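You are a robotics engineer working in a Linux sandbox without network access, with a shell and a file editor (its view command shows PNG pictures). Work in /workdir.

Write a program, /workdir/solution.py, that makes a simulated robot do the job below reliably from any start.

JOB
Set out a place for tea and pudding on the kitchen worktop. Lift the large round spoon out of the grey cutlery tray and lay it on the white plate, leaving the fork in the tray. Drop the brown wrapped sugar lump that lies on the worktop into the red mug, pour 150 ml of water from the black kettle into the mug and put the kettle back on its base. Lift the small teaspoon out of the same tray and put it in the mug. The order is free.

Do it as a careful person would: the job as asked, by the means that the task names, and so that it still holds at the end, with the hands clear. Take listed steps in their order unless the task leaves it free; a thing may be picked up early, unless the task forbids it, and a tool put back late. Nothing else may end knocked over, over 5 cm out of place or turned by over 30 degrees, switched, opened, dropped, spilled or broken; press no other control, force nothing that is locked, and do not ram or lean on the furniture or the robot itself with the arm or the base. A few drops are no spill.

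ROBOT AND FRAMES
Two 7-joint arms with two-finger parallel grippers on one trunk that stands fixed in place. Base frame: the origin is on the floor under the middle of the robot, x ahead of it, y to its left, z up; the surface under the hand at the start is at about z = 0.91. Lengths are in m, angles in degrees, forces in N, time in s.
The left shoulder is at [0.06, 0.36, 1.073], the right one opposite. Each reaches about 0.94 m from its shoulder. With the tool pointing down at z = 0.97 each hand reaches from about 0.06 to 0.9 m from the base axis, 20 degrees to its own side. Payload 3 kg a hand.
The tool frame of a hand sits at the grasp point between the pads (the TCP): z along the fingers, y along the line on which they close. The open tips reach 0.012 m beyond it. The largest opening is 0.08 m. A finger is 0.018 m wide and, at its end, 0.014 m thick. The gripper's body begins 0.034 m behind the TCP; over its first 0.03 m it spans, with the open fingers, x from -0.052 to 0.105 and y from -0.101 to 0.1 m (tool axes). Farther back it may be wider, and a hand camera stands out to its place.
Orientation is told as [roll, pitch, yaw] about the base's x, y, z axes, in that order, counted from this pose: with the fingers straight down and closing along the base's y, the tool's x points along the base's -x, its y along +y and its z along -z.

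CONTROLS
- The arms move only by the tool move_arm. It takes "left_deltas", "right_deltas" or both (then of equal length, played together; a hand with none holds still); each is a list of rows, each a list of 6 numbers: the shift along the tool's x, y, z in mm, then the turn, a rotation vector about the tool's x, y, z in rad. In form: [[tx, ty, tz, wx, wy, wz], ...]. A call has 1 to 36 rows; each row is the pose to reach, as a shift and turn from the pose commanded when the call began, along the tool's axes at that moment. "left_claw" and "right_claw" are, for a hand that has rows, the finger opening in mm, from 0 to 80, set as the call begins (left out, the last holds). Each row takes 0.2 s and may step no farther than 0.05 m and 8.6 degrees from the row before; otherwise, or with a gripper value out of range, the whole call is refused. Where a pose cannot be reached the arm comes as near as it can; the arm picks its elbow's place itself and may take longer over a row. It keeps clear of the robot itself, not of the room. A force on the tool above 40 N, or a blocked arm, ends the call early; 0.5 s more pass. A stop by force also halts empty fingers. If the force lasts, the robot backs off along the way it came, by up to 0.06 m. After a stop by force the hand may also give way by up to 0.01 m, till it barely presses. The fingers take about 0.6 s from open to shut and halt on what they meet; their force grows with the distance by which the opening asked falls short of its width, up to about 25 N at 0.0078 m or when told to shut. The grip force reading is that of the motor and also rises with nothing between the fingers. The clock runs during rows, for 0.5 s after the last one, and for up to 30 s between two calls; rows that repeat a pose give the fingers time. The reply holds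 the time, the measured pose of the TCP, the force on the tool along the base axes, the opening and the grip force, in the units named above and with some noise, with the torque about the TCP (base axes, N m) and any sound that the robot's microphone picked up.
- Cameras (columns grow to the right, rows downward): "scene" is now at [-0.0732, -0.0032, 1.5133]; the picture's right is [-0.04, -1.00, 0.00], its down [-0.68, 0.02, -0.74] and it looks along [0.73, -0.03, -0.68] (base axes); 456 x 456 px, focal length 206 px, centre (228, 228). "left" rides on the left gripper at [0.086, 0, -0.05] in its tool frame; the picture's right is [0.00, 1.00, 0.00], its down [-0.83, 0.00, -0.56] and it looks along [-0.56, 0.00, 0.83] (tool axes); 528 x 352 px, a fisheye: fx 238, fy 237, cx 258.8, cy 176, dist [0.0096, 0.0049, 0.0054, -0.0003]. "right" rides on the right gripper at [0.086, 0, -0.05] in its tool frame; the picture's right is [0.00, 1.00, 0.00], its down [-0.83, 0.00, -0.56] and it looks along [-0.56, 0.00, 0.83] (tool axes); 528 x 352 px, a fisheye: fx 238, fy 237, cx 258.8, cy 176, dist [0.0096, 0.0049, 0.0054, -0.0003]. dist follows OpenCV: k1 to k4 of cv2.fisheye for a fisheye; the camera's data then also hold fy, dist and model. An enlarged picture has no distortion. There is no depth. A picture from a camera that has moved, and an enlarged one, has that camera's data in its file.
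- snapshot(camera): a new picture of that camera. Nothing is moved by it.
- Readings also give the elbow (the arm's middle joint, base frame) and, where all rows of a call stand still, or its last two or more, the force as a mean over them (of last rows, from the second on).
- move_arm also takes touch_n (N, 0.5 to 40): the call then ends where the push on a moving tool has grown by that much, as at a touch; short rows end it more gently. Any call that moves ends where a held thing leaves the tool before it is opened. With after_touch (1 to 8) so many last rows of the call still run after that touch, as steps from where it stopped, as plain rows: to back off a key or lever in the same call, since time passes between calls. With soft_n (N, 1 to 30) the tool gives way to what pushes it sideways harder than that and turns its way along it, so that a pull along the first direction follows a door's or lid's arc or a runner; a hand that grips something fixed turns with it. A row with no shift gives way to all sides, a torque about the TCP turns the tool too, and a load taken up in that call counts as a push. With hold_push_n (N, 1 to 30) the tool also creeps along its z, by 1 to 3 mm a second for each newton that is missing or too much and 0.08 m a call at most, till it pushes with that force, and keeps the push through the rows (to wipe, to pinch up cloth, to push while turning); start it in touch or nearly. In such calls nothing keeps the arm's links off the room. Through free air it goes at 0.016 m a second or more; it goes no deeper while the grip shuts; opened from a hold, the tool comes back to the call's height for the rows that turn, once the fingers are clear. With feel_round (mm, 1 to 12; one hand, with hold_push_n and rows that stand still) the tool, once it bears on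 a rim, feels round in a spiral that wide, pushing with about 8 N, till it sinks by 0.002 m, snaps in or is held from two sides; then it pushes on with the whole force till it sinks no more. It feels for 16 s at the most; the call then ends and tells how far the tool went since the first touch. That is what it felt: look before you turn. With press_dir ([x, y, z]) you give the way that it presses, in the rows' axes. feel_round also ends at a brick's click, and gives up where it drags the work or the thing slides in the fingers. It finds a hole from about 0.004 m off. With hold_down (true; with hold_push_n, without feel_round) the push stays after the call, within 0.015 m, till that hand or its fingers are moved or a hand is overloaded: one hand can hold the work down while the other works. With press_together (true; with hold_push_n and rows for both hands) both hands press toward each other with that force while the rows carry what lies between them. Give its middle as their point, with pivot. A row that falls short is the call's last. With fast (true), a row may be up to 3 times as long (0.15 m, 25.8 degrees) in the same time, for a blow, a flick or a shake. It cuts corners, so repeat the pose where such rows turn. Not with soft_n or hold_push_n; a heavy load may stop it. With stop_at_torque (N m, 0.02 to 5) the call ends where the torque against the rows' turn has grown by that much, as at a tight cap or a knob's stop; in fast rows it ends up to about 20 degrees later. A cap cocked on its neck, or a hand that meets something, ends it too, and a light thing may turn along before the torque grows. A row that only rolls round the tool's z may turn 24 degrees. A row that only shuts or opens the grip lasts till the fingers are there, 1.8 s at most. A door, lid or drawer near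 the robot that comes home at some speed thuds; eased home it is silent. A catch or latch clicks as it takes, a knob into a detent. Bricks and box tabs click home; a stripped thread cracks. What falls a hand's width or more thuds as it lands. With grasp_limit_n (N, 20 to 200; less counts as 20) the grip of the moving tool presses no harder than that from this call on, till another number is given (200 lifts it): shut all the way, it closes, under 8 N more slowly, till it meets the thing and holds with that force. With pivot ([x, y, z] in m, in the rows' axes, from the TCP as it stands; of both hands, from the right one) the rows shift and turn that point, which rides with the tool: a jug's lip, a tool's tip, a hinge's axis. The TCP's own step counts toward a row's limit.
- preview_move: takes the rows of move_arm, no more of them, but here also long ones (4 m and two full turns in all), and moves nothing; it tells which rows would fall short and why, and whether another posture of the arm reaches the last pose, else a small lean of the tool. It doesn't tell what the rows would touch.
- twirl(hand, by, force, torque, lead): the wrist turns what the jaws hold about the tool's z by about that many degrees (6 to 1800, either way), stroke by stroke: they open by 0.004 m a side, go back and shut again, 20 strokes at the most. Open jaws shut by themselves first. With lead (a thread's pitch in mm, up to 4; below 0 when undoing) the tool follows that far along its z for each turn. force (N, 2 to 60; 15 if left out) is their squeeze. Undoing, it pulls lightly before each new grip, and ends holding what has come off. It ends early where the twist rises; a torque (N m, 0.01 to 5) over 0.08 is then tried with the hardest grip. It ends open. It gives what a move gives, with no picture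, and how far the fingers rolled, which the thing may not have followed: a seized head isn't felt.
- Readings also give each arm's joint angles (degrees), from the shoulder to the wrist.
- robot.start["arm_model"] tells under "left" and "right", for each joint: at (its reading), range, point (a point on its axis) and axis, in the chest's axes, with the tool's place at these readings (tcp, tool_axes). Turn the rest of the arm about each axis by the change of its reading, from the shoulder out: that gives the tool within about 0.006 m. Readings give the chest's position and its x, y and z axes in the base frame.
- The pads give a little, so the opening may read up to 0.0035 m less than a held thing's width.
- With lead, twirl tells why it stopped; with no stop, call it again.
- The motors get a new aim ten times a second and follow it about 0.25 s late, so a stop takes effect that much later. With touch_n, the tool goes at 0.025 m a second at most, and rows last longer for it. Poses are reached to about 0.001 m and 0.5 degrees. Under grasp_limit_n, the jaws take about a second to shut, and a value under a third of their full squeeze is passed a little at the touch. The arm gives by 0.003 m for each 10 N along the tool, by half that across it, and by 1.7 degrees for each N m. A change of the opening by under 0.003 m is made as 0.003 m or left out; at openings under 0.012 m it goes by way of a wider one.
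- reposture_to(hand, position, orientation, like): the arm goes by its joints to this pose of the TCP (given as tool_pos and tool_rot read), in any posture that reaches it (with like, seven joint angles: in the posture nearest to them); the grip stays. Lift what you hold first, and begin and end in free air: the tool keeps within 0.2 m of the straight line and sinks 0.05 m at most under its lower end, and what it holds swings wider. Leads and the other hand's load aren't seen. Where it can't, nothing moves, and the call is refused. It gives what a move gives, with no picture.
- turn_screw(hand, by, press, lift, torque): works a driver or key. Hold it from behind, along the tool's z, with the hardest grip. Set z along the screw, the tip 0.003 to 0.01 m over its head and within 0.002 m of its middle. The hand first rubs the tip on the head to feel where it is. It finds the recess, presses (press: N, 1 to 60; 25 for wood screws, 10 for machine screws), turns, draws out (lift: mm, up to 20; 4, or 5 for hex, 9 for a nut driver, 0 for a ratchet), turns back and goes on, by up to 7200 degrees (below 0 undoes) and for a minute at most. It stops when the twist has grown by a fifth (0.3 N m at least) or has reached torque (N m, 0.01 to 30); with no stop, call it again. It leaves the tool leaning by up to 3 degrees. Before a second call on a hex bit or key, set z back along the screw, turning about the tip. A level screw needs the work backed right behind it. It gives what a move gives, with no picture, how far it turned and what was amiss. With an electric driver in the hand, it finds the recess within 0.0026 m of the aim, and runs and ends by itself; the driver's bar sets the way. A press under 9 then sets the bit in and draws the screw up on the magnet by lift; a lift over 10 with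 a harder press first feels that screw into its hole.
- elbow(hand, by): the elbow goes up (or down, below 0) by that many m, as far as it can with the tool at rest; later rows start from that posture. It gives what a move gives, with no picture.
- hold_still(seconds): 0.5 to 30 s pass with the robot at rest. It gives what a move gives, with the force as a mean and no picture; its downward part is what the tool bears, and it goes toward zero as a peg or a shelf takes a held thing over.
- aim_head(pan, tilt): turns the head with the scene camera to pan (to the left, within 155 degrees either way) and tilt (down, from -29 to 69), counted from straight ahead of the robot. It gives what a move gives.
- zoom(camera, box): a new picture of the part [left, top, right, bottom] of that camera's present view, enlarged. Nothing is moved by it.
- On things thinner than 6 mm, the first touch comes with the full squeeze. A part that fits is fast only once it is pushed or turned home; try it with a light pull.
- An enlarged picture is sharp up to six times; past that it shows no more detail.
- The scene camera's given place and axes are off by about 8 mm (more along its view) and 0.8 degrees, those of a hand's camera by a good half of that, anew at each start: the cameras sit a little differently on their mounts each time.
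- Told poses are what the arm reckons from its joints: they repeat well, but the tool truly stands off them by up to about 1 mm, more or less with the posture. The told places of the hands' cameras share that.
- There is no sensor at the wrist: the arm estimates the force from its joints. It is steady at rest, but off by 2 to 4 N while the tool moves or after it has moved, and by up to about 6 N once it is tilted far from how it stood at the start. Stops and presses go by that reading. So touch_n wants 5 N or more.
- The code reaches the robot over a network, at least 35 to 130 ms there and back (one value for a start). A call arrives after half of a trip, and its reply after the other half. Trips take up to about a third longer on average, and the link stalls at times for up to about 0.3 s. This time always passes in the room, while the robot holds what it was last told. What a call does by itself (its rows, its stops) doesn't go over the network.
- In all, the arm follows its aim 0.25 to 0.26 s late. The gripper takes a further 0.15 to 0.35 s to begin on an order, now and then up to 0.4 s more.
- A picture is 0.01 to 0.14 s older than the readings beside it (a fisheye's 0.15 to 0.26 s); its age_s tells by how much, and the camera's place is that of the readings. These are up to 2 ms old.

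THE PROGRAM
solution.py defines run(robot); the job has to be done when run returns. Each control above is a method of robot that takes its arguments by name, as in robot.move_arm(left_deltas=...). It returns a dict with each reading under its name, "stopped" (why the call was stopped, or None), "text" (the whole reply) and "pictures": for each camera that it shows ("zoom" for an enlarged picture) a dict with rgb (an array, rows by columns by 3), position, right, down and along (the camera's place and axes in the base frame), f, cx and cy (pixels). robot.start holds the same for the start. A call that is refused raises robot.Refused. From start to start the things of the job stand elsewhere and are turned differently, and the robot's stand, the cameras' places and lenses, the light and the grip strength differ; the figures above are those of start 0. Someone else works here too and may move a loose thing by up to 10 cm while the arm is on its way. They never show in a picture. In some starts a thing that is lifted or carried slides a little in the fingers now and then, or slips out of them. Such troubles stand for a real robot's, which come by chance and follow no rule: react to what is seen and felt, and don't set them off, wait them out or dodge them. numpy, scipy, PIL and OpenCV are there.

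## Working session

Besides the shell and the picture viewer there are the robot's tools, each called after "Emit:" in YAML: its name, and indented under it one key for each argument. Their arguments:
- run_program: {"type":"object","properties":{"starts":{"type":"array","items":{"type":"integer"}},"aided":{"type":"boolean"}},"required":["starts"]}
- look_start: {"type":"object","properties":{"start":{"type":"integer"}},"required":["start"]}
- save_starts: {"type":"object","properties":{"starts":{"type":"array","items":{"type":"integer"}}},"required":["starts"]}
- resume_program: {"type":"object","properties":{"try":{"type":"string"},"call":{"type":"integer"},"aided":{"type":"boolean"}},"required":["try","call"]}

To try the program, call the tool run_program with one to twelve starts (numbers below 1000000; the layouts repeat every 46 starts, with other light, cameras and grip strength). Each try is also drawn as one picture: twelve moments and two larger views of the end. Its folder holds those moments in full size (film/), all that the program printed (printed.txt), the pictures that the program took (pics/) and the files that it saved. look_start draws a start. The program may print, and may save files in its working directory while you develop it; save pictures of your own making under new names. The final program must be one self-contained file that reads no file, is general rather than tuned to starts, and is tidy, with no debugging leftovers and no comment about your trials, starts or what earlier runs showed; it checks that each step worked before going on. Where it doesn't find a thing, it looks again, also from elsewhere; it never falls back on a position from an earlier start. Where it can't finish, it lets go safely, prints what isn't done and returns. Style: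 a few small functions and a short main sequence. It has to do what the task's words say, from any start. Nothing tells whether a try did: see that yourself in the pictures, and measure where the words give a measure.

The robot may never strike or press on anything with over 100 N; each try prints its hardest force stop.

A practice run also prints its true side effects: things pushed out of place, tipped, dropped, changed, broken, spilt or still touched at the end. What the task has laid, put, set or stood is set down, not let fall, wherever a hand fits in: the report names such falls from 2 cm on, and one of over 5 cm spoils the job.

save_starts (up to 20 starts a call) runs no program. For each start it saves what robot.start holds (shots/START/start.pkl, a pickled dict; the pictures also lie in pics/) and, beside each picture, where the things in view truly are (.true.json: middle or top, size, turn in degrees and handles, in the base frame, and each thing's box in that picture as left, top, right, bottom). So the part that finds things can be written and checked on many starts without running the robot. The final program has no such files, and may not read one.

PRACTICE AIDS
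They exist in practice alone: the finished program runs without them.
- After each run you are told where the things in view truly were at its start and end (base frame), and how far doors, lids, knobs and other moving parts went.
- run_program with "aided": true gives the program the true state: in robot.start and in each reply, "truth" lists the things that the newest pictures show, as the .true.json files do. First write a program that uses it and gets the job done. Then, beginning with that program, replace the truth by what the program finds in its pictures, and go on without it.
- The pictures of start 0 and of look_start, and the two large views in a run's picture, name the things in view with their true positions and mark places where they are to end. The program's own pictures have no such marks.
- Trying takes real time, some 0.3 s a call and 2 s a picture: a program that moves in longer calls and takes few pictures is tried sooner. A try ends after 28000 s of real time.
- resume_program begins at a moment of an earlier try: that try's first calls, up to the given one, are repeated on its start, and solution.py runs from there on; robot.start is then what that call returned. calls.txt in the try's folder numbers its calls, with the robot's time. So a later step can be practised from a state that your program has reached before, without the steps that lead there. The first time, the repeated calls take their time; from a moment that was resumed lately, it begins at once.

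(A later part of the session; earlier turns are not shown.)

```bash
cd /workdir; cat src/a_motion.py
```

```text
from collections import namedtuple

import cv2
import numpy as np
from numpy.linalg import inv
from scipy import ndimage
from scipy.interpolate import PchipInterpolator
from scipy.spatial.transform import Rotation

RNG = np.random.default_rng(0)
TOP = 0.91                                       # height of the worktop
RIM = 0.092                                      # height of the mug

# Obstacles as boxes (x from, to, y from, to, z from, to, rounding of the upright edges) in the frame of what is named first.
# The room's origin lies under the worktop's back right corner, with x into the wall and y to the left.
BULK = {'room worktop': [(-0.61, 1, -2, 3, 0, TOP, 0)],
        'room walls': [(0, 1, -2, 3, 0, 3, 0), (-3, 1, 1.43, 3, 0, 3, 0)],
        'room cabinet': [(-0.595, 1, -2, 0, 0, 3, 0), (-0.635, 0, -2, -0.035, 0, 3, 0)],
        'room cupboards': [(-0.355, 1, -2, 3, 1.375, 3, 0), (-0.39, 0, 0.47, 0.5, 1.385, 1.62, 0), (-0.39, 0, 0.9, 1.05, 1.385, 1.62, 0)],
        'room tap': [(-0.3, 1, 0.95, 3, 0, 1.25, 0)],
        'head': [(-0.1, -0.1, 0, 0, 0, 1.65, 0.12)],
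        'mug': [(0, 0, 0, 0, -1, 0.092, 0.04), (0.04, 0.072, 0, 0, -1, 0.08, 0.007)],
        'plate': [(0, 0, 0, 0, -1, 0.024, 0.095)],
        'handle': [(0.03, 0.055, 0, 0, 0.09, 0.117, 0.006)],          # the teaspoon's, where it stands out of the mug
        'sugar': [(-0.017, 0.017, -0.011, 0.011, -1, 0.022, 0)],
        'tray': [(-0.113, 0.113, y, y, -1, 0.03, 0.002) for y in (-0.106, 0, 0.106)]
        + [(x, x, -0.106, 0.106, -1, 0.03, 0.002) for x in (-0.113, 0.113)],
        'base': [(0, 0, 0, 0, -1, 0, 0.087)],
        'kettle': [(0, 0, 0, 0, -1, 0.15, 0.075), (0, 0, 0, 0, -1, 0.215, 0.058), (-0.01, -0.01, 0, 0, -1, 0.238, 0.013),
                   (0.054, 0.054, -0.093, -0.093, -1, 0.03, 0.02)],
        'kettle handle': [(0.05, 0.12, 0, 0, -1, 0.205, 0.012)]}

# The gripper as balls (x, y, z, radius) in the tool frame: palm, body, side box, camera, its arm, flange.
GRIPPER = ([(0, y, -0.056, 0.023) for y in np.linspace(-0.08, 0.08, 7)]
           + [(0, y, -0.085, 0.029) for y in np.linspace(-0.075, 0.075, 5)]
           + [(-0.036, 0, -0.055, 0.024), (0.092, 0, -0.063, 0.022), (0.055, 0, -0.078, 0.012), (0, 0, -0.13, 0.048)])


# Poses of the tool, one array of candidates for each stop, and the loads (points in the tool frame) taken on at some stops.
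Path = namedtuple('Path', 'poses cost loads', defaults=(0, {}))


class Failed(Exception):
    """A step did not work."""


def search(score, low, high, count=200, rounds=20, first=1000):
    """Evolves values between low and high toward the highest score. Gives the best values and their score."""
    values = RNG.uniform(low, high, (first, len(low)))
    elite, scores = values[:0], []
    for _ in range(rounds):
        scores = np.concatenate([scores, *map(score, np.array_split(values, len(values) // 400 + 1))])
        order = np.argsort(-scores)[:count // 5]
        elite, scores = np.vstack([elite, values])[order], scores[order]
        a, b, c = elite[RNG.integers(len(elite), size=(3, count))]
        values = np.clip(a + RNG.uniform(0.05, 0.8, (count, 1)) * (b - c), low, high)
    return elite[0], scores[0]


# ---------------------------------------------------------------- poses (4 x 4 matrices, or arrays of them)

def frame(rotation, position):
    shape = np.broadcast_shapes(np.shape(rotation)[:-2], np.shape(position)[:-1])
    pose = np.zeros(shape + (4, 4))
    pose[..., :3, :3], pose[..., :3, 3], pose[..., 3, 3] = rotation, position, 1
    return pose


def shift(x=0, y=0, z=0):
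    return frame(np.eye(3), np.stack(np.broadcast_arrays(x, y, z), -1))


def turn(axis, degrees):
    angles = np.reshape(degrees, (-1, 1)).astype(float)
    return frame(Rotation.from_euler(axis, angles, degrees=True).as_matrix().reshape(np.shape(degrees) + (3, 3)), np.zeros(3))


def tool(heading, lean=0, spin=0):
    """The fingers lean from straight down toward a heading; with spin 0 the camera trails, with 180 it leads."""
    return turn('z', heading) @ turn('y', 180 - np.asarray(lean)) @ turn('z', spin)


def place(pose, points):
    return np.asarray(points) @ np.swapaxes(pose[..., :3, :3], -1, -2) + pose[..., None, :3, 3]


def spot(pose):
    return pose[..., :3, 3]


def heading_of(pose):
    return np.degrees(np.arctan2(pose[..., 1, 0], pose[..., 0, 0]))


def wrap(degrees):
    return (degrees + 180) % 360 - 180


def rotvec(a, b):
    """The turn from pose a to pose b, about the base's axes."""
    change = b[..., :3, :3] @ np.swapaxes(a[..., :3, :3], -1, -2)
    return Rotation.from_matrix(change.reshape(-1, 3, 3)).as_rotvec().reshape(change.shape[:-1])


def blend(a, b, share):
    part = rotvec(a, b) * share
    change = Rotation.from_rotvec(part.reshape(-1, 3)).as_matrix().reshape(part.shape + (3,))
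    return frame(change @ a[..., :3, :3], spot(a) + (spot(b) - spot(a)) * share)


def between(a, b, steps):
    return [blend(a, b, (i + 1) / steps) for i in range(steps)]


# ---------------------------------------------------------------- free space

def beyond(a, b):
    """Signed distance from a corner, from the distances beyond its two faces."""
    return np.sqrt(np.maximum(a, 0) ** 2 + np.maximum(b, 0) ** 2) + np.minimum(np.maximum(a, b), 0)


def distance(poses, points, but=()):
    """From points to the nearest of the obstacles whose poses are known."""
    columns = np.float32(points.reshape(-1, 3).T)
    gaps = [np.ones_like(columns[0])]
    for name, boxes in BULK.items():
        pose = poses.get(name.split()[0])
        if pose is not None and not name.startswith(tuple(but)):
            x, y, z = np.float32(pose[:3, :3].T) @ (columns - np.float32(pose[:3, 3:]))
            for x0, x1, y0, y1, z0, z1, rounding in boxes:
                aside = beyond(np.maximum(x0 - x, x - x1), np.maximum(y0 - y, y - y1))
                gaps.append(beyond(aside - rounding, np.maximum(z0 - z, z - z1)))
    return np.min(gaps, 0).reshape(points.shape[:-1])


def least_gap(a, b, reach):
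    """Between two sets of balls whose radii add up to reach."""
    a, b = np.float32(a), np.float32(b)
    squares = np.einsum('...i,...i', a, a)[..., None] + np.einsum('...i,...i', b, b)[..., None, :] - 2 * a @ np.swapaxes(b, -1, -2)
    return (np.sqrt(np.abs(squares)) - np.float32(reach)).reshape(*a.shape[:-2], -1).min(-1)


def fingers(opening):
    """Points of the fingers at an opening (mm), a little short of their tips so that these may touch what a thing lies on."""
    half = opening / 2000
    return np.array([(x, side * (half + y), z) for side in (-1, 1) for x, y, z in (
        (-0.005, 0.012, 0.002), (0.005, 0.012, 0.002), (0, 0.024, -0.026))])


# ---------------------------------------------------------------- an arm

class Arm:
    """One arm: its kinematics, a model of its bulk, and moves that are checked against the free space."""

    def __init__(self, robot, hand, poses, readings):
        self.robot, self.hand, self.poses, self.readings = robot, hand, poses, readings
        self.other, self.rest, self.parked = None, self.q, True
        self.load = fingers(80)                  # points of the fingers and of what they hold, in the tool frame
        self.trail = None                        # the poses passed since the fingers shut
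        model, chest = robot.start['arm_model'][hand], np.array(robot.start['chest position'])
        self.at = np.array(model['at'])
        self.low, self.high = np.array(model['range']).T
        self.low[1] = -58                        # farther back, the elbow comes too near the trunk
        self.points = p = np.array(model['point']) + chest
        self.axes = np.array(model['axis']) / np.linalg.norm(model['axis'], axis=1)[:, None]
        self.skew = np.cross(np.eye(3), self.axes[:, None])
        self.tcp = frame(Rotation.from_matrix(np.transpose(model['tool_axes'])).as_matrix(), model['tcp'] + chest)
        side = 1 if hand == 'right' else -1
        ahead, across, down = self.axes[4] * side, self.axes[5] * side, self.tcp[:3, 2]
        offset = p[6] - p[5] - down * ((p[6] - p[5]) @ down)
        balls = [(0, p[1] - (0, 0, z), 0.085) for z in (0, 0.12, 0.24)]
        balls += [(2, p[1] + (p[2] - p[1]) * t, 0.06) for t in (0.35, 0.6, 0.8)]
        balls += [(3, p[3] + self.axes[3] * t, 0.058) for t in (-0.055, 0, 0.055)]
        balls += [(4, p[4] - ahead * t + across * u, r) for t, u, r in (
            (0.33, 0, 0.057), (0.27, 0, 0.057), (0.21, 0, 0.057), (0.15, 0.055, 0.05), (0.08, 0.08, 0.046), (0, 0.075, 0.057))]
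        balls += [(5, p[4] + offset * t - down * u, 0.054) for t, u in ((0, 0), (0.5, 0.01), (1, 0.03), (1, -0.025))]
        balls += [(6, place(self.tcp, [ball[:3]])[0], ball[3]) for ball in GRIPPER + [(0, -0.06 * side, -0.125, 0.032)]]
        self.link, self.centres, self.radii = (np.array(column) for column in zip(*balls))

    def read(self, name):
        return np.array(self.readings[f'{self.hand}_{name}'])

    @property
    def q(self):
        return self.read('joint angles')

    @property
    def pose(self):
        rotation = Rotation.from_euler('xyz', self.read('tool_rot'), degrees=True).as_matrix()
        return frame(rotation, self.read('tool_pos')) @ tool(0)

    # kinematics, for any array of postures

    def links(self, q):
        angle = np.radians(q - self.at)[..., None, None]
        rotation = np.eye(3) + np.sin(angle) * self.skew + (1 - np.cos(angle)) * (self.skew @ self.skew)
        links = frame(rotation, self.points - (rotation @ self.points[..., None])[..., 0])
        for i in range(1, 7):
            links[..., i, :, :] = links[..., i - 1, :, :] @ links[..., i, :, :]
        return links

    def forward(self, q):
        return self.links(q)[..., 6, :, :] @ self.tcp

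    def balls(self, q):
        links = self.links(q)
        return np.concatenate([place(links[..., i, :, :], self.centres[self.link == i]) for i in range(7)], -2)

    def solve(self, pose, q, rounds):
        """Damped least-motion steps toward the pose, as the arm itself takes them. Gives the posture and its miss."""
        for _ in range(rounds):
            links = self.links(q)
            now = links[..., 6, :, :] @ self.tcp
            axes = (links[..., :3, :3] @ self.axes[..., None])[..., 0]
            points = (links[..., :3, :3] @ self.points[..., None])[..., 0] + spot(links)
            miss = np.concatenate([spot(pose) - spot(now), 0.3 * rotvec(now, pose)], -1)
            jacobian = np.concatenate([np.cross(axes, spot(now)[..., None, :] - points), 0.3 * axes], -1)
            square = np.swapaxes(jacobian, -1, -2) @ jacobian + 4e-4 * np.eye(6)
            step = np.degrees(jacobian @ np.linalg.solve(square, miss[..., None]))[..., 0]
            q = np.clip(q + step / np.maximum(1, np.abs(step).max(-1, keepdims=True) / 20), self.low, self.high)
        return q, np.linalg.norm(miss, axis=-1)

    def clearance(self, q, load, but=()):
        """The least gaps of the arm (to the room, the things, the parked other arm and its own upper part) and of its load."""
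        balls = self.balls(q)
        moving, far, near = np.sum(self.link < 2), np.sum(self.link < 6), np.sum(self.link < 4)
        room = (distance(self.poses, balls[..., moving:, :], but) - self.radii[moving:]).min(-1)
        other = least_gap(balls, self.other.balls(self.other.rest), self.radii[:, None] + self.other.radii)
        own = least_gap(balls[..., far:, :], balls[..., :near, :], self.radii[far:, None] + self.radii[:near])
        return np.minimum(room, np.minimum(other, own) - 0.02), distance(self.poses, place(self.forward(q), load), but).min(-1)

    def rate(self, path, q, but=()):
        """Plays candidate paths through. The merit grows with clearance and joint slack, and is below 0 where they fail."""
        ease, fault, travel, load = [], 0, 0, self.load
        for i, pose in enumerate(path.poses):
            last, (q, miss), load = q, self.solve(pose, q, 4), path.loads.get(i, load)
            slack = np.minimum(q - self.low, self.high - q - (0, 0, 0, 3, 0, 0, 0)).min(-1) / 1000
            margins = np.stack([*self.clearance(q, load, but), slack], -1)
            ease.append(np.minimum(margins, (0.04, 0.02, 0.02)))
            fault = np.maximum.reduce(np.broadcast_arrays(fault, 0.004 - margins.min(-1), miss - 0.002))
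            travel = travel + np.linalg.norm(q - last, axis=-1)
        merit = 1 + 5 * (np.min(ease, 0) + np.mean(ease, 0) / 2).sum(-1) - path.cost - travel * 1e-4
        return np.where(fault > 0, -fault, merit)

    def plan(self, path, bounds=(), onward=False, but=(), effort=1):
        """Searches a family of paths, begun in any elbow-up posture or onward from the present one.
        Gives the merit, the path's values and its first posture."""
        postures = [self.q] * 2 if onward else [(-60, -40, -110, 30, -155, -20, -200), (130, 70, 110, 160, 155, 120, 110)]
        low, high = np.hstack([np.reshape(bounds, (-1, 2)).T, postures])

        def score(values):
            candidates = path(*values.T[:-7])
            q = values[:, -7:]
            if not onward:
                q[:] = self.solve(candidates.poses[0], q, 16)[0]
            return self.rate(candidates, q, but) - np.linalg.norm(q - self.q, axis=1) * 2.5e-4

        found, merit = search(score, low, high, 100, int(7 * effort), int(400 * effort))
        return merit, found[:-7], found[-7:]

    # moves

    def note(self, reply):
        self.readings.update(reply)
        return reply['stopped']

    def move(self, *poses, step=0.03, swing=6, rest=0, **options):
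        """Straight moves through the poses, in rows no longer than step (m) and swing (degrees). Tells of a stop."""
        rows = [self.pose]
        for pose in poses:
            size = max(np.linalg.norm(spot(pose) - spot(rows[-1])) / step, np.degrees(np.linalg.norm(rotvec(rows[-1], pose))) / swing)
            rows += between(rows[-1], pose, max(1, int(np.ceil(size))))
        rows = rows[1:] + rows[-1:] * rest
        for part in np.array_split(rows, -(-len(rows) // 36)):
            if self.trail is not None:
                self.trail += [self.pose, *part[:-1]]
            local = inv(self.pose) @ part
            options[f'{self.hand}_deltas'] = np.hstack([1000 * spot(local), rotvec(np.eye(4), local)]).tolist()
            stopped = self.note(self.robot.move_arm(**options))
            if stopped:
                return stopped

    def go(self, *poses, **options):
        stopped = self.move(*poses, **options)
        if stopped:
            raise Failed(stopped)

    def touch(self, pose):
        """Feels its way to a pose, and eases off where it meets something. Tells whether it did."""
        stopped = self.move(pose, step=0.0015, swing=1, touch_n=6)
        if stopped:
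            self.go(shift(z=0.0008) @ self.pose)
        return bool(stopped)

    def grip(self, opening):
        """Sets the fingers (mm) and gives the width that they reach (m)."""
        self.note(self.robot.move_arm(**{f'{self.hand}_deltas': [[0] * 6] * 3, f'{self.hand}_claw': float(opening)}))
        self.load, self.trail = fingers(opening), None if opening else []
        return self.read('width')

    def route(self, goal, shortest):
        """Postures that lead to the goal with room to spare: a tree of ways grows from each end until the two meet."""
        ends = np.array([self.q, goal])
        gaps = np.minimum(*self.clearance(ends, self.load)) - 0.006
        low, high = np.maximum(ends.min(0) - 70, self.low + 8), np.minimum(ends.max(0) + 70, self.high - 8)

        def free(a, b, room):
            q = np.linspace(a, b, 4 + int(np.abs(b - a).max() / 3), axis=-2)
            wanted = np.minimum(room, (gaps + np.linalg.norm(q[..., None, :] - ends, axis=-1) * 8e-4).min(-1))
            return (np.minimum(*self.clearance(q, self.load)) > wanted).all(-1)

        def nearest(tree, postures):
            tips = np.array([way[-1] for way in tree])
            index = np.linalg.norm(postures[:, None] - tips, axis=2).argmin(1)
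            return [tree[i] for i in index], tips[index]

        if shortest and free(*ends, 0.035):
            return [goal]
        trees = [[(end,)] for end in ends]
        for count, room in enumerate(np.linspace(0.035, 0.012, 200)):
            tree, aims = trees[count % 2], RNG.uniform(low, high, (30, 7))
            ways, tips = nearest(tree, aims)
            steps = tips + (aims - tips) * RNG.uniform(8, 45, (30, 1)) / np.linalg.norm(aims - tips, axis=1, keepdims=True)
            steps = np.clip(steps, self.low, self.high)
            grown = np.flatnonzero(free(tips, steps, room))
            tree += [(*ways[i], steps[i]) for i in grown]
            others, tips = nearest(trees[1 - count % 2], steps)
            for i in sorted(grown, key=lambda i: np.linalg.norm(steps[i] - tips[i]))[:3]:
                if free(steps[i], tips[i], room):
                    way, stops = np.array([*ways[i], steps[i], *others[i][::-1]])[::(-1) ** count], []
                    while len(way) > 1:
                        way = way[max(1, np.flatnonzero(free(way[0], way, room) & shortest).max(initial=0)):]
                        stops.append(way[0])
                    return stops
        raise Failed(f'the {self.hand} arm finds no free way')

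    def travel(self, goal):
        """Goes to a posture by the joints, in legs short enough for the arm to keep to the planned line."""
        self.other.park()
        self.parked = False
        for attempt in range(5):
            try:
                for stop in self.route(goal, attempt < 2):
                    for q in np.linspace(self.q, stop, 2 + int(np.abs(stop - self.q).max() // (30 if attempt else 70)))[1:]:
                        pose = self.forward(q) @ tool(0)
                        angles = Rotation.from_matrix(pose[:3, :3]).as_euler('xyz', degrees=True)
                        stopped = self.note(self.robot.reposture_to(hand=self.hand, position=spot(pose).tolist(),
                                                                    orientation=angles.tolist(), like=q.tolist()))
                        if stopped:
                            raise Failed(stopped)
                return
            except self.robot.Refused:
                continue
        raise Failed(f'the {self.hand} arm refuses its way')

    def park(self):
        if not self.parked:
            self.travel(self.rest)
            self.parked = True

    def clear_out(self):
        """Draws back from the cupboards, and goes to rest beside the trunk, out of the other arm's way and the head's view."""
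        self.go(shift(*self.poses['room'][:3, :2] @ (-0.07, 0.025)) @ self.pose, step=0.02)
        side = 1 if self.hand == 'left' else -1
        _, _, rest = self.plan(lambda x, y, z, heading: Path([shift(x, side * y, z) @ tool(heading)], (x - y + 0.5) / 4),
                               [(0.25, 0.4), (0.25, 0.55), (1.2, 1.3), (-40, 40)])
        self.travel(rest)
        self.rest, self.parked = rest, True
```

```bash
cd /workdir; cat src/b_vision.py src/c_kitchen.py
```

```text
# ---------------------------------------------------------------- shapes: points with outward normals

def joined(*shapes):
    return tuple(np.concatenate(parts) for parts in zip(*shapes))


def moved(pose, shape):
    return place(pose, shape[0]), shape[1] @ pose[:3, :3].T


def edge(a, b, normal, count=8):
    share = (np.arange(count)[:, None] + 0.5) / count
    return np.array(a) + np.subtract(b, a) * share, np.tile(np.array(normal, float), (count, 1))


def ring(radius, z, side=1):
    normals = turn('z', np.arange(0, 360, 8))[:, :3, 0]
    return normals * radius + (0, 0, z), normals * side


def oblong(x, y, z):
    sides = joined(edge((x, -y, z), (x, y, z), (1, 0, 0)), edge((-x, y, z), (x, y, z), (0, 1, 0)))
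    return joined(sides, moved(turn('z', 180), sides))


def curve(knots, spacing=2.5):
    """A smooth line through (x, z) knots given in mm, with its outside on the right."""
    way = np.cumsum(np.linalg.norm(np.diff(knots, axis=0, prepend=knots[:1]), axis=1))
    line, steps = PchipInterpolator(way, knots), np.arange(0, way[-1], spacing)
    (x, z), (dx, dz) = line(steps).T / 1000, line(steps, 1).T
    return np.stack([x, 0 * x, z], -1), np.stack([dz, 0 * x, -dx], -1) / np.hypot(dx, dz)[:, None]


def lathe(x, profile):
    outline = curve(profile)
    return joined(*[moved(shift(x / 1000) @ pose, outline) for pose in turn('z', np.arange(0, 360, 4))])


def tube(radius, knots):
    line, across = curve(knots)
    normals = [np.cos(angle) * across + (0, np.sin(angle), 0) for angle in np.radians(np.arange(0, 360, 4))]
    return joined(*[(line + radius / 1000 * normal, normal) for normal in normals])


def cutlery(end, neck, head):
    """The outline of a piece of cutlery that lies along x, from the places (m) of its handle's end and neck, and its head."""
    sides = [edge((end, side * 0.0056, 0), (neck, side * 0.0037, 0), (0, side, 0), 10) for side in (-1, 1)]
    return moved(shift(z=0.004), joined(head, *sides, edge((end, -0.004, 0), (end, 0.004, 0), (-1, 0, 0), 6)))


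def bowl(middle, length, width):
    around, radii = turn('z', np.arange(-150, 151, 12))[:, :3, 0], np.array([length / 2, width / 2, 1])
    return around * radii + (middle, 0, 0), around / radii / np.linalg.norm(around / radii, axis=1)[:, None]


TINES = joined(*[edge((a, side * b, 0), (c, side * d, 0), (x, side * y, 0), 4) for side in (-1, 1) for a, b, c, d, x, y in (
    (0.031, 0.004, 0.044, 0.0113, -0.5, 0.87), (0.045, 0.0115, 0.085, 0.0108, 0, 1), (0.059, 0, 0.059, 0.009, 1, 0))])

KETTLE = joined(
    lathe(0, [(74.3, 20), (71.9, 75), (68.5, 136), (61, 166), (52.3, 189), (41.4, 203.4)]),
    lathe(0, [(40.7, 205.8), (42.7, 207.8), (40, 210.3), (30, 212.9), (17, 215.2), (0, 217.9)]),
    lathe(-10, [(4.9, 219), (4.9, 223.9), (10.2, 227.7), (11.9, 231.2), (8, 235.4), (0, 236.2)]),
    tube(10.8, [(52, 193.7), (80, 193), (98.3, 187), (109.8, 173), (112, 156), (117.7, 90), (114.7, 66.5), (102, 52), (80, 40)]))

# How a thing looks: the feature that is higher inside its outline than outside, the shape, whether that is a
# solid's surface or a fixed outline, how far (m) to both sides it is read, and the least score that counts as seen.
Model = namedtuple('Model', 'feature shape solid depth least')
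MODELS = {
    'pads': Model('dark', joined(*[edge((0.009, side * 0.048, -0.0052), end, normal) for side in (-1, 1) for end, normal in (
        ((0.009, side * 0.048, 0.011), (0, side, 0)), ((-0.009, side * 0.048, -0.0052), (0, 0, -1)))]), False, 0.002, 0.6),
    'room': Model('dark', joined(edge((0, 0.01, TOP), (0, 0.75, TOP), (1, 0, 0), 40),
                                 edge((-0.58, 0, TOP), (-0.02, 0, TOP), (0, -1, 0), 40),
                                 edge((-0.61, 0.01, TOP - 0.03), (-0.61, 0.9, TOP - 0.03), (-1, 0, -1), 20)), False, 0.008, 0.2),
    'tray': Model('light', oblong(0.115, 0.1075, 0.03), False, 0.008, 0.4),
    'plate': Model('light', ring(0.094, 0.021), False, 0.006, 0.55),
    'mug': Model('red', joined(ring(0.0356, RIM, -1), ring(0.0397, RIM), *[
        edge((0.047, side * 0.006, 0.07), (0.075, side * 0.006, 0.06), (0, side, 0)) for side in (-1, 1)]), False, 0.003, 0.38),
    'mug body': Model('red', lathe(0, [(30, 0), (39, 4), (39, 50), (39, 90)]), True, 0.012, 0.3),
    'mug inside': Model('light', ring(0.0356, RIM), False, 0.003, 0.4),
    'sugar': Model('brown', oblong(0.017, 0.011, 0.009), False, 0.005, 0.45),
    'spoon': Model('colour', cutlery(-0.094, 0.035, bowl(0.0655, 0.061, 0.037)), False, 0.003, 0.68),
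    'teaspoon': Model('colour', cutlery(-0.0635, 0.025, bowl(0.046, 0.042, 0.025)), False, 0.003, 0.74),
    'fork': Model('colour', cutlery(-0.094, 0.031, TINES), False, 0.003, 0.68),
    'kettle': Model('colour', KETTLE, True, 0.002, 0.4),
    'kettle body': Model('dark', KETTLE, True, 0.006, 0.4),
}


# ---------------------------------------------------------------- pictures

class Picture:
    """A picture with its camera, and the colour features that tell the things apart."""

    def __init__(self, data, correction=np.eye(4)):
        axes = Rotation.from_matrix(np.transpose([data['right'], data['down'], data['along']])).as_matrix()
        self.camera = frame(axes, data['position']) @ correction
        self.focus, self.centre = np.array([data['f'], data.get('fy', data['f'])]), np.array([data['cx'], data['cy']])
        self.dist = data['dist'] if data.get('model') == 'fisheye' else None
        self.rgb = cv2.GaussianBlur(np.float32(data['rgb']), (0, 0), 0.7)
        r, g, b = np.moveaxis(np.log(self.rgb + 12), -1, 0)
        red, yellow = (tint - np.median(tint[g < 5]) for tint in (r - g, g - b))
        brown = np.clip(12 * np.minimum(red - 0.06, yellow), 0, 2) * (ndimage.maximum_filter(red, 7) < 0.6)
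        self.features = {'light': 2 * g, 'dark': -3 * g, 'red': np.clip(4 * red - 0.8, 0, 2), 'brown': brown,
                         'colour': np.stack([3 * g, 12 * (r - b), 12 * (g - b)], -1)}

    def project(self, points):
        local = (points - spot(self.camera)) @ self.camera[:3, :3]
        aside = np.linalg.norm(local[..., :2], axis=-1, keepdims=True) + 1e-9
        angle = np.arctan2(aside, local[..., 2:])
        radius = np.tan(np.minimum(angle, 1.5)) if self.dist is None else angle * np.polyval([*self.dist[::-1], 1], angle ** 2)
        return self.centre + self.focus * local[..., :2] / aside * radius

    def sample(self, image, points):
        """The image's values at a table of points of the room; NaN out of view."""
        return cv2.remap(image, np.float32(self.project(points)), None, cv2.INTER_LINEAR, borderValue=(np.nan,) * 4)

    def hide(self, feature, points):
        cv2.fillPoly(self.features[feature], [np.int32(self.project(points))], (np.nan,) * 3)

    def outline(self, model, pose):
        """A model's outline; for a solid, the points at which the camera's rays graze it."""
        points, normals = model.shape
        if not model.solid:
            return points, normals
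        rays = points - spot(inv(pose) @ self.camera)
        away = np.linalg.norm(rays, axis=1)
        grazing = np.flatnonzero(np.abs((rays * normals).sum(1)) < 0.035 * away)
        pixels = self.project(place(pose, points[grazing]))
        kept = grazing[np.unique(pixels // (np.ptp(pixels, axis=0).max() / 90), axis=0, return_index=True)[1]]
        return points[kept], normals[kept] * away[kept, None] * 1000 / self.focus[0]

    def contrast(self, feature, outline, poses, depth):
        """For each pose of an outline, how clearly (up to 1) the feature drops across it."""
        points, normals = outline
        offsets = np.array([1, 0.4, 0.15])[:, None, None] * depth * normals
        inner, outer = (self.sample(self.features[feature], place(poses, (points + side * offsets).reshape(-1, 3))) for side in (-1, 1))
        step = inner - outer if inner.ndim == 2 else np.linalg.norm(inner - outer, axis=-1)
        return np.nan_to_num(step / (0.7 + np.abs(step))).mean(1)


def varied(values):
    """Poses from rows of a shift along x, y, z (m) and turns about z, y, x (degrees)."""
    return frame(Rotation.from_euler('ZYX', values[:, 3:], degrees=True).as_matrix(), values[:, :3])


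def fit(pictures, name, pose, reach, about=np.eye(4), depth=None, first=600):
    """The pose within reach (as for varied, about a point of the model) at which a model matches best, and its score."""
    model, reach = MODELS[name], np.pad(np.array(reach, float), (0, 6 - len(reach)))
    outlines = [picture.outline(model, pose) for picture in pictures]

    def score(values):
        poses = pose @ about @ varied(values) @ inv(about)
        return np.mean([picture.contrast(model.feature, outline, poses, depth or model.depth)
                        for picture, outline in zip(pictures, outlines)], 0)

    values, merit = search(score, -reach, reach, 150, 22, first)
    return pose @ about @ varied(values[None])[0] @ inv(about), merit


def best(findings):
    return max(findings, key=lambda found: found[1])


def scan(picture, name, pose, reach, step):
    """Tries a flat outline at every step within reach (x, y) of a pose and at every turn, on a view from above.
    Gives the pose whose outline runs best along the picture's edges, and a score that is 1 at best."""
    model = MODELS[name]
    points, normals = model.shape
    margin = int(np.linalg.norm(points[:, :2], axis=1).max() / step) + 2
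    nx, ny = (int(side / step) for side in reach)
    x, y = np.mgrid[-nx - margin:nx + margin + 1, -ny - margin:ny + margin + 1] * step
    plan = picture.sample(picture.features[model.feature], place(pose, np.stack([x, y, 0 * x + np.median(points[:, 2])], -1)))
    slope = sum(unit * ndimage.gaussian_filter(np.atleast_3d(plan), (1, 1, 0), order) for unit, order in ((1, (1, 0, 0)), (1j, (0, 1, 0))))
    power = plan.ndim - 1                        # the slopes of a colour are squared, since their sign tells nothing
    field = np.nan_to_num((-slope) ** power).sum(-1)
    field = np.complex64(field / (np.abs(field) + 0.1 ** power))
    found = []
    for angle in np.linspace(0, 360, 4 * margin, endpoint=False):
        spots, across = moved(turn('z', angle), model.shape)
        cells, weights = np.int32(np.round(spots[:, :2] / step)) + margin, np.complex64((across @ (1, -1j, 0)) ** power)
        scores = sum(field[i:i + 2 * nx + 1, j:j + 2 * ny + 1] * weight for (i, j), weight in zip(cells, weights)).real / len(cells)
        i, j = np.unravel_index(scores.argmax(), scores.shape)
        found.append((scores[i, j], (i - nx) * step, (j - ny) * step, angle))
    merit, x, y, angle = max(found)
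    return pose @ shift(x, y) @ turn('z', angle), merit


def correction(data, name, pose, reach):
    """How a camera truly sits on its mount, from where it shows a model whose pose is known."""
    picture = Picture(data)
    seen, _ = fit([picture], name, pose, reach, about=inv(pose) @ picture.camera, first=4000)
    return inv(picture.camera) @ pose @ inv(seen) @ picture.camera


# ---------------------------------------------------------------- the kitchen as the robot knows it

CAMERA = shift(0.086, 0, -0.05) @ turn('y', -26)         # a hand's camera in the tool frame; z is the middle of its free view
SEAT = 0.926                                             # height of the kettle's underside on its base
LEVELS = dict.fromkeys(('spoon', 'teaspoon'), (0.913, 0.921, 0.93, 0.94))


def apart(a, b):
    return np.linalg.norm((spot(a) - spot(b))[..., :2], axis=-1)


def viewing(point, heading, lean, spin, away):
    """The tool's pose at which its camera looks at a point."""
    return shift(*point) @ tool(heading, lean, spin) @ shift(z=-away) @ inv(CAMERA)


def locate(picture, name, point, reach):
    """Where a close picture shows a thing near a point, and how clearly."""
    pose, score = best(scan(picture, name, shift(*point[:2], z), (reach, reach), 0.0015) for z in LEVELS.get(name, [TOP]))
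    if name == 'spoon' and MODELS[name].least < score < scan(picture, 'fork', pose, (0.01, 0.01), 0.0015)[1]:
        picture.hide('colour', place(pose @ shift(0.06), ring(0.035, 0)[0]))
        return locate(picture, name, point, reach)
    return fit([picture], name, pose, (0.003, 0.003, 0.006 * (name in LEVELS), 5))[0], score


class Kitchen:
    """Keeps the poses of the room and the things up to date from pictures, and picks the arm for a move."""

    def __init__(self, robot):
        self.robot, self.readings, self.poses = robot, dict(robot.start), {'head': np.eye(4)}
        self.volume = 0                          # of the water in the mug (ml)
        left, right = self.arms = [Arm(robot, hand, self.poses, self.readings) for hand in ('left', 'right')]
        left.other, right.other = right, left
        first = robot.start['pictures']
        self.corrections = {arm.hand: correction(first[arm.hand], 'pads', arm.pose, (0.012, 0.012, 0.014, 1.5)) for arm in self.arms}
        hands = [Picture(first[hand], fix) for hand, fix in self.corrections.items()]
        room, _ = fit([Picture(first['scene'])], 'room', shift(1), (0.4, 0.8, 0, 70), depth=0.066, first=20000)
        room, _ = fit(hands, 'room', room, (0.07, 0.07, 0, 4), depth=0.03)
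        self.poses['room'], _ = fit(hands, 'room', room, (0.015, 0.015, 0, 1.5))
        for arm in self.arms:
            arm.clear_out()
        self.corrections['scene'] = correction(self.snapshot('scene'), 'room', self.poses['room'], (0, 0, 0, 2, 2, 2))

    def snapshot(self, camera):
        self.readings.update(self.robot.hold_still(seconds=0.5))
        return self.robot.snapshot(camera=camera)['pictures'][camera]

    def photo(self, camera, points=None):
        """A picture taken at rest; with points, enlarged to the part that shows them."""
        picture = Picture(self.snapshot(camera), self.corrections[camera])
        if points is None:
            return picture
        pixels, size = picture.project(points), picture.rgb.shape[1::-1]
        box = np.clip([pixels.min(0) - 8, pixels.max(0) + 8], [(0, 0), (30, 30)], [np.subtract(size, 30), size])
        return Picture(self.robot.zoom(camera=camera, box=box.ravel().astype(int).tolist())['pictures']['zoom'], self.corrections[camera])

    def survey(self):
        """Parks the arms and finds the things roughly, with the head. A closer measure is kept as long as it agrees."""
        for arm in self.arms:
            arm.park()
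        room = self.poses['room']
        picture = self.photo('scene', place(room, [(x, y, z) for x in (-0.61, 0) for y in (0, 0.85) for z in (TOP, TOP + 0.2)]))
        middle, reach = room @ shift(-0.3, 0.45, TOP), (0.3, 0.45)
        found = {name: scan(picture, name, middle, reach, 0.0025) for name in ('plate', 'tray', 'sugar')}
        found['mug'] = scan(picture, 'mug inside', fit([picture], 'mug body', middle, reach, first=6000)[0], (0.08, 0.08), 0.003)
        if 'kettle' not in self.poses:
            pose, _ = fit([picture], 'kettle body', shift(z=SEAT - TOP) @ middle, reach, depth=0.02, first=6000)
            found['kettle'] = best(fit([picture], 'kettle body', pose @ turn('z', angle), (0.04, 0.04, 0, 15), first=200)
                                   for angle in range(0, 360, 30))
        for name, (pose, score) in found.items():
            if score > MODELS[name].least and (name not in self.poses or apart(pose, self.poses[name]) > 0.025):
                self.poses[name] = pose

    def sees(self, picture, name, near=None, reach=0.13):
        """Measures a thing in a close picture, near a point or its last place. Tells whether it is there."""
        pose, score = locate(picture, name, spot(self.poses[name]) if near is None else near, reach)
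        if score > MODELS[name].least:
            self.poses[name] = pose
        return score > MODELS[name].least

    def stays(self, picture, name):
        """Tells whether a thing, which may be partly hidden, is still in its place."""
        here, anywhere = (locate(picture, name, spot(self.poses[name]), reach)[1] for reach in (0.009, 0.12))
        return here > MODELS[name].least / 4 and anywhere < max(here + 0.1, MODELS[name].least)

    def choose(self, task, path, bounds, but=(), effort=2, busy=None):
        """Plans a family of paths for both arms, or onward for the busy one, and tries harder while the best is poor.
        Gives its values, its first posture and its arm."""
        plans = []
        for more in (1, 2, 4):
            plans += [(arm, *arm.plan(path, bounds, arm is busy, but, effort * more)) for arm in ([busy] if busy else self.arms)]
            arm, merit, values, q = best(plans)
            if merit > 1.2:
                break
        if merit < 0:
            raise Failed(f'no arm can {task}')
        return values, q, arm

    def view(self, point, headings=(-180, 180), leans=(0, 30), aways=(0.2, 0.26), wish=0):
        """Brings a hand's camera before a point, looking as nearly along the wished heading as it can. Gives its picture."""
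        ahead = heading_of(self.poses['room'])

        def path(heading, lean, spin, away):
            return Path([viewing(point, ahead + heading, lean, spin, away)], lean / 500 + np.abs(heading - wish) * (wish != 0) / 200)

        _, q, arm = self.choose('get a view', path, [headings, leans, (-180, 180), aways], effort=0.6)
        arm.travel(q)
        return self.photo(arm.hand)

    def find(self, name, hint=None):
        """Looks closely at where a thing (or the one that hints at it) was last seen, then all over the worktop. Gives the picture."""
        known = [spot(self.poses[thing]) for thing in (name, hint) if thing in self.poses]
        sweep = place(self.poses['room'], [(x, y, TOP) for x in (-0.49, -0.3) for y in (0.14, 0.38, 0.62)])
        for point in [*known, *sweep]:
            try:
                picture = self.view(point + (0, 0, 0.07 * (name == 'mug')))
            except Failed:
                continue
            if self.sees(picture, name, point, 0.15):
                if hint in self.poses:
                    self.sees(picture, hint, reach=0.022)
                return picture
        raise Failed(f'the {name} is nowhere to be seen')
```

```bash
cd /workdir; cat src/d_job.py
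```

```text
# ---------------------------------------------------------------- taking and bringing

BOW = [(-0.12, 0.12), (-0.12, 0.12)]                     # how far a carry may stray from the straight line


def hop(start, goal, bow):
    """Poses that lead from the start to the goal along a bowed line."""
    return [shift(*np.multiply(bow, np.sin(np.pi * share))) @ blend(start, goal, share) for share in np.linspace(0, 1, 8)]


def on_tips(lean):
    """The tool's pose over a point that its fingertips just touch."""
    return shift(z=0.0114 * np.cos(np.radians(lean)) + 0.009 * np.abs(np.sin(np.radians(lean)))) @ tool(0, lean)


# How to handle a thing. grasp(*values) gives the tool's pose in the thing's frame and a cost; delivery(start, grasp, *values)
# gives the way to a stop with a view of the target, the rest of the way and a cost. Each has the bounds of its values.
Handling = namedtuple('Handling', 'name target opening widths hull grasp grasp_bounds delivery delivery_bounds')


def carrying(how, start, grasp, values):
    way, rest, cost = how.delivery(start, grasp, *values)
    detour = sum(np.linalg.norm(spot(b) - spot(a), axis=-1) for a, b in zip(way, way[1:])) - apart(way[0], way[-1])
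    hull = place(inv(grasp), how.hull)
    loads = {0: np.concatenate([hull, np.broadcast_to(fingers(0), hull.shape[:-2] + (6, 3))], -2), len(way): fingers(0)}
    return Path(way + rest + [rest[-1] @ shift(z=-0.1)], cost + detour / 2, loads)


def passable(kitchen, how):
    """What is no obstacle to the handling of a thing: itself, and the plate if it lies there."""
    poses = kitchen.poses
    return [how.name] + ['plate'] * int('plate' in poses and apart(poses['plate'], poses[how.name]) < 0.085)


def take(kitchen, how):
    """Grips a thing in a way that lets the same arm deliver it. Gives that arm and the tool's pose in the thing's frame."""
    def path(*values):
        grasp, cost = how.grasp(*values[:len(how.grasp_bounds)])
        start = kitchen.poses[how.name] @ grasp
        onward = carrying(how, start, grasp, values[len(how.grasp_bounds):])
        loads = {0: fingers(how.opening), **{stop + 3: load for stop, load in onward.loads.items()}}
        return Path([start @ shift(z=-0.1), start @ shift(z=-0.035), start] + onward.poses, cost + onward.cost, loads)

    values, q, arm = kitchen.choose(f'handle the {how.name}', path, how.grasp_bounds + how.delivery_bounds, passable(kitchen, how))
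    *approach, start = path(*values).poses[:3]
    arm.travel(q)
    arm.grip(how.opening)
    for pose in approach:
        arm.go(pose, step=0.015)
        if not kitchen.stays(kitchen.photo(arm.hand), how.name):
            raise Failed(f'the {how.name} has been moved')
    arm.touch(start)
    if not how.widths[0] < arm.grip(0) < how.widths[1]:
        raise Failed(f'the fingers missed the {how.name}')
    return arm, inv(kitchen.poses[how.name]) @ arm.pose


def bring(kitchen, how, arm, grasp):
    """Carries the held thing until the target is seen where the plan expects it. Gives the rest of the way."""
    for _ in range(4):
        values, *_ = kitchen.choose(f'carry the {how.name} on', lambda *values: carrying(how, arm.pose, grasp, values),
                                    how.delivery_bounds, passable(kitchen, how), 1, arm)
        way, rest, _ = how.delivery(arm.pose, grasp, *values)
        arm.go(*way, step=0.02)
        if arm.read('width') < how.widths[0]:
            raise Failed(f'the {how.name} has slipped out')
        picture = kitchen.photo(arm.hand)
        if how.target is None or kitchen.stays(picture, how.target):
            return rest
        if not kitchen.sees(picture, how.target):
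            break
    raise Failed(f'the {how.target} has been moved')


def release(arm, opening, back=0.1):
    arm.grip(opening)
    arm.go(arm.pose @ shift(z=-back), step=0.012)


# ---------------------------------------------------------------- sugar and spoons

def drop_sugar(kitchen):
    def grasp(heading, lean, ahead):
        askew = (heading + 45) % 90 - 45
        pose = turn('z', heading) @ shift(ahead, 0, 0.001) @ on_tips(lean)
        return pose, (askew / 70) ** 2 + (lean / 80) ** 2 + 12 * np.abs(ahead)

    def delivery(start, grasp, heading, lean, *bow):
        over = shift(*spot(kitchen.poses['mug'])) @ shift(z=RIM + 0.018) @ tool(heading, lean)
        return hop(shift(z=0.035) @ start, over @ shift(z=-0.06), bow), [over], 0

    how = Handling('sugar', 'mug', 60, (0.008, 0.042), np.array([(0, 0, 0.008)]),
                   grasp, [(-180, 180), (-32, 32), (-0.016, 0.016)], delivery, [(-180, 180), (-20, 10), *BOW, (0, 0.06)])
    kitchen.find('sugar')
    arm, held = take(kitchen, how)
    arm.go(*bring(kitchen, how, arm, held), step=0.015)
    release(arm, 45)
    del kitchen.poses['sugar']


def sugar_in_mug(kitchen):
    picture = kitchen.find('mug')
    mouth = np.array([ring(radius, RIM)[0] for radius in np.arange(0.002, 0.03, 0.002)])
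    brown = np.nanmean(picture.sample(picture.features['brown'], place(kitchen.poses['mug'], mouth)))
    log('brown', brown)
    return brown > 0.03


def lay_spoon(kitchen):
    """Carries the spoon low and lengthwise, so that it spans the gap between the tray and the plate."""
    def grasp(along, aside, lean, flip):
        pose = shift(along, aside, -0.006) @ on_tips(lean) @ turn('z', 180 * (flip > 0))
        return pose, (lean / 40) ** 2 + 8 * np.abs(along - 0.015) + 15 * np.abs(aside)

    def delivery(start, grasp, heading, *bow):
        laid = shift(*spot(kitchen.poses['plate'])) @ turn('z', heading) @ shift(-0.02, 0, 0.016) @ turn('y', 4) @ grasp
        lifted, course = shift(z=0.041) @ start, spot(laid) - spot(start)
        turning = between(lifted, frame(laid[..., :3, :3], spot(lifted)), 4)
        askew = np.sin(np.radians(heading) - np.arctan2(course[..., 1], course[..., 0]))
        return [lifted, *turning[:-1], *hop(turning[-1], shift(z=0.033) @ laid, bow)], [shift(z=0.016) @ laid], 0.2 * askew ** 2

    how = Handling('spoon', 'plate', 36, (0.002, 0.016), np.array([(x, 0, 0.006) for x in np.linspace(-0.094, 0.096, 9)]),
                   grasp, [(-0.06, 0.022), (-0.01, 0.01), (-10, 10), (-1, 1)], delivery, [(-180, 180), *BOW])
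    kitchen.find('spoon', 'tray')
    arm, held = take(kitchen, how)
    arm.go(*bring(kitchen, how, arm, held), step=0.01)
    arm.touch(shift(z=-0.02) @ arm.pose)
    release(arm, 36)


def spoon_on_plate(kitchen):
    picture = kitchen.find('plate')
    spoon, score = locate(picture, 'spoon', spot(kitchen.poses['plate']), 0.04)
    log('on plate', score, apart(spoon, kitchen.poses['plate']))
    return score > 0.55 and apart(spoon, kitchen.poses['plate']) < 0.037


def stand_teaspoon(kitchen):
    """Stands the teaspoon in the mug, with its handle away from where the fingers pinch the rim."""
    poses = kitchen.poses

    def grasp(along, aside, lean):
        return shift(along, aside, -0.006) @ on_tips(lean) @ turn('z', 180), 8 * np.abs(along + 0.042) + 15 * np.abs(aside) - lean / 200

    def delivery(start, grasp, heading, pitch, *bow):
        mug = shift(*spot(poses['mug'])) @ turn('z', heading)

        def tip_at(ahead, height, pitch):
            return mug @ shift(ahead, 0, height) @ turn('y', pitch) @ shift(-0.067) @ grasp

        rest = [tip_at(0.03, RIM + 0.03, 45), tip_at(0.005, RIM + 0.02, pitch), tip_at(0.01, 0.06, pitch), tip_at(0.015, 0.022, pitch)]
        crowding = np.maximum(0.05 - apart(mug @ shift(-0.037), poses.get('pinch', np.eye(4))), 0)
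        return hop(shift(z=0.045) @ start, tip_at(0.075, RIM + 0.05, 15), bow), rest, 8 * crowding

    how = Handling('teaspoon', 'mug', 28, (0.002, 0.016), np.array([(x, 0, 0.006) for x in np.linspace(-0.063, 0.067, 7)]),
                   grasp, [(-0.054, -0.03), (-0.007, 0.007), (0, 25)], delivery, [(-180, 180), (70, 85), *BOW, (0, 0.06)])
    kitchen.find('teaspoon', 'tray')
    arm, held = take(kitchen, how)
    arm.go(*bring(kitchen, how, arm, held), step=0.012, swing=4)
    arm.touch(shift(z=-0.012) @ arm.pose)
    release(arm, 28)


def teaspoon_in_mug(kitchen):
    """Looks at the mug from above, and tells whether the teaspoon's handle hides a part of the red rim."""
    picture, mug = kitchen.find('mug'), kitchen.poses['mug']
    rim = place(mug @ turn('z', np.arange(0, 360, 2)), [(radius, 0, RIM) for radius in (0.036, 0.0375, 0.039)])
    red = ndimage.uniform_filter1d(picture.sample(picture.features['red'], rim).max(1), 4, mode='wrap')
    log('rim', red.min(), np.median(red), red.argmin() * 2)
    if red.min() < 0.2 * np.median(red):
        kitchen.poses['handle'] = mug @ turn('z', 2 * red.argmin())
        return True


# ---------------------------------------------------------------- the mug

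def move_mug(kitchen):
    """Pinches the mug by its rim and carries it, just clear of the worktop and unturned, to its goal."""
    poses = kitchen.poses

    def grasp(azimuth, lean, flip):
        pose = turn('z', azimuth) @ shift(0.037, 0, RIM - 0.008) @ tool(90 * np.sign(flip), lean)
        hand = np.array(GRIPPER + [(0, y, -0.015, 0.015) for y in (-0.025, 0.025)])
        gaps = distance(riding, place(poses['mug'] @ pose, hand[:, :3])) - hand[:, 3]
        return pose, (lean / 80) ** 2 + 60 * np.maximum(0.012 - gaps.min(-1), 0)

    def delivery(start, grasp, *bow):
        down = frame(poses['mug'][:3, :3], spot(poses['goal'])) @ grasp
        return hop(shift(z=0.006) @ start, shift(z=0.006) @ down, bow), [down], 0

    hull = np.concatenate([ring(0.03, 0.012)[0][::5], [(0.072, 0, 0.03)]])
    how = Handling('mug', None, 30, (0.001, 0.012), hull, grasp, [(45, 315), (-40, 40), (-1, 1)], delivery, BOW)
    riding = {'handle': poses.pop('handle', None)}
    arm, held = take(kitchen, how)
    poses.setdefault('home', poses['mug'])
    arm.touch(shift(z=-0.002) @ bring(kitchen, how, arm, held)[0])
    poses['mug'], poses['pinch'] = arm.pose @ inv(held), arm.pose
    release(arm, 30)


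def mug_at_goal(kitchen):
    teaspoon_in_mug(kitchen)
    return apart(kitchen.poses['mug'], kitchen.poses.get('goal', np.eye(4))) < 0.02


def fetch_mug(kitchen):
    """Brings the mug to a free place near the front of the worktop, between the two arms."""
    poses = kitchen.poses
    kitchen.find('mug')
    x, y = np.mgrid[-0.55:-0.38:0.005, 0.1:0.4:0.005].reshape(2, -1)
    places = frame(poses['mug'][:3, :3], spot(poses['room'] @ shift(x, y, TOP)))
    free = distance(poses, place(places, [(0, 0, 0.01), (0.04, 0, 0.01)]), ['room worktop', 'mug', 'handle']).min(1)
    poses['goal'] = places[np.argmax(5 * np.minimum(free, 0.07) - np.hypot(x + 0.5, y - 0.3))]
    if apart(poses['mug'], poses['goal']) > 0.02:
        move_mug(kitchen)


def return_mug(kitchen):
    poses = kitchen.poses
    teaspoon_in_mug(kitchen)
    poses['goal'] = poses.get('home', poses['mug'])
    if apart(poses['mug'], poses['goal']) > 0.02:
        move_mug(kitchen)
```

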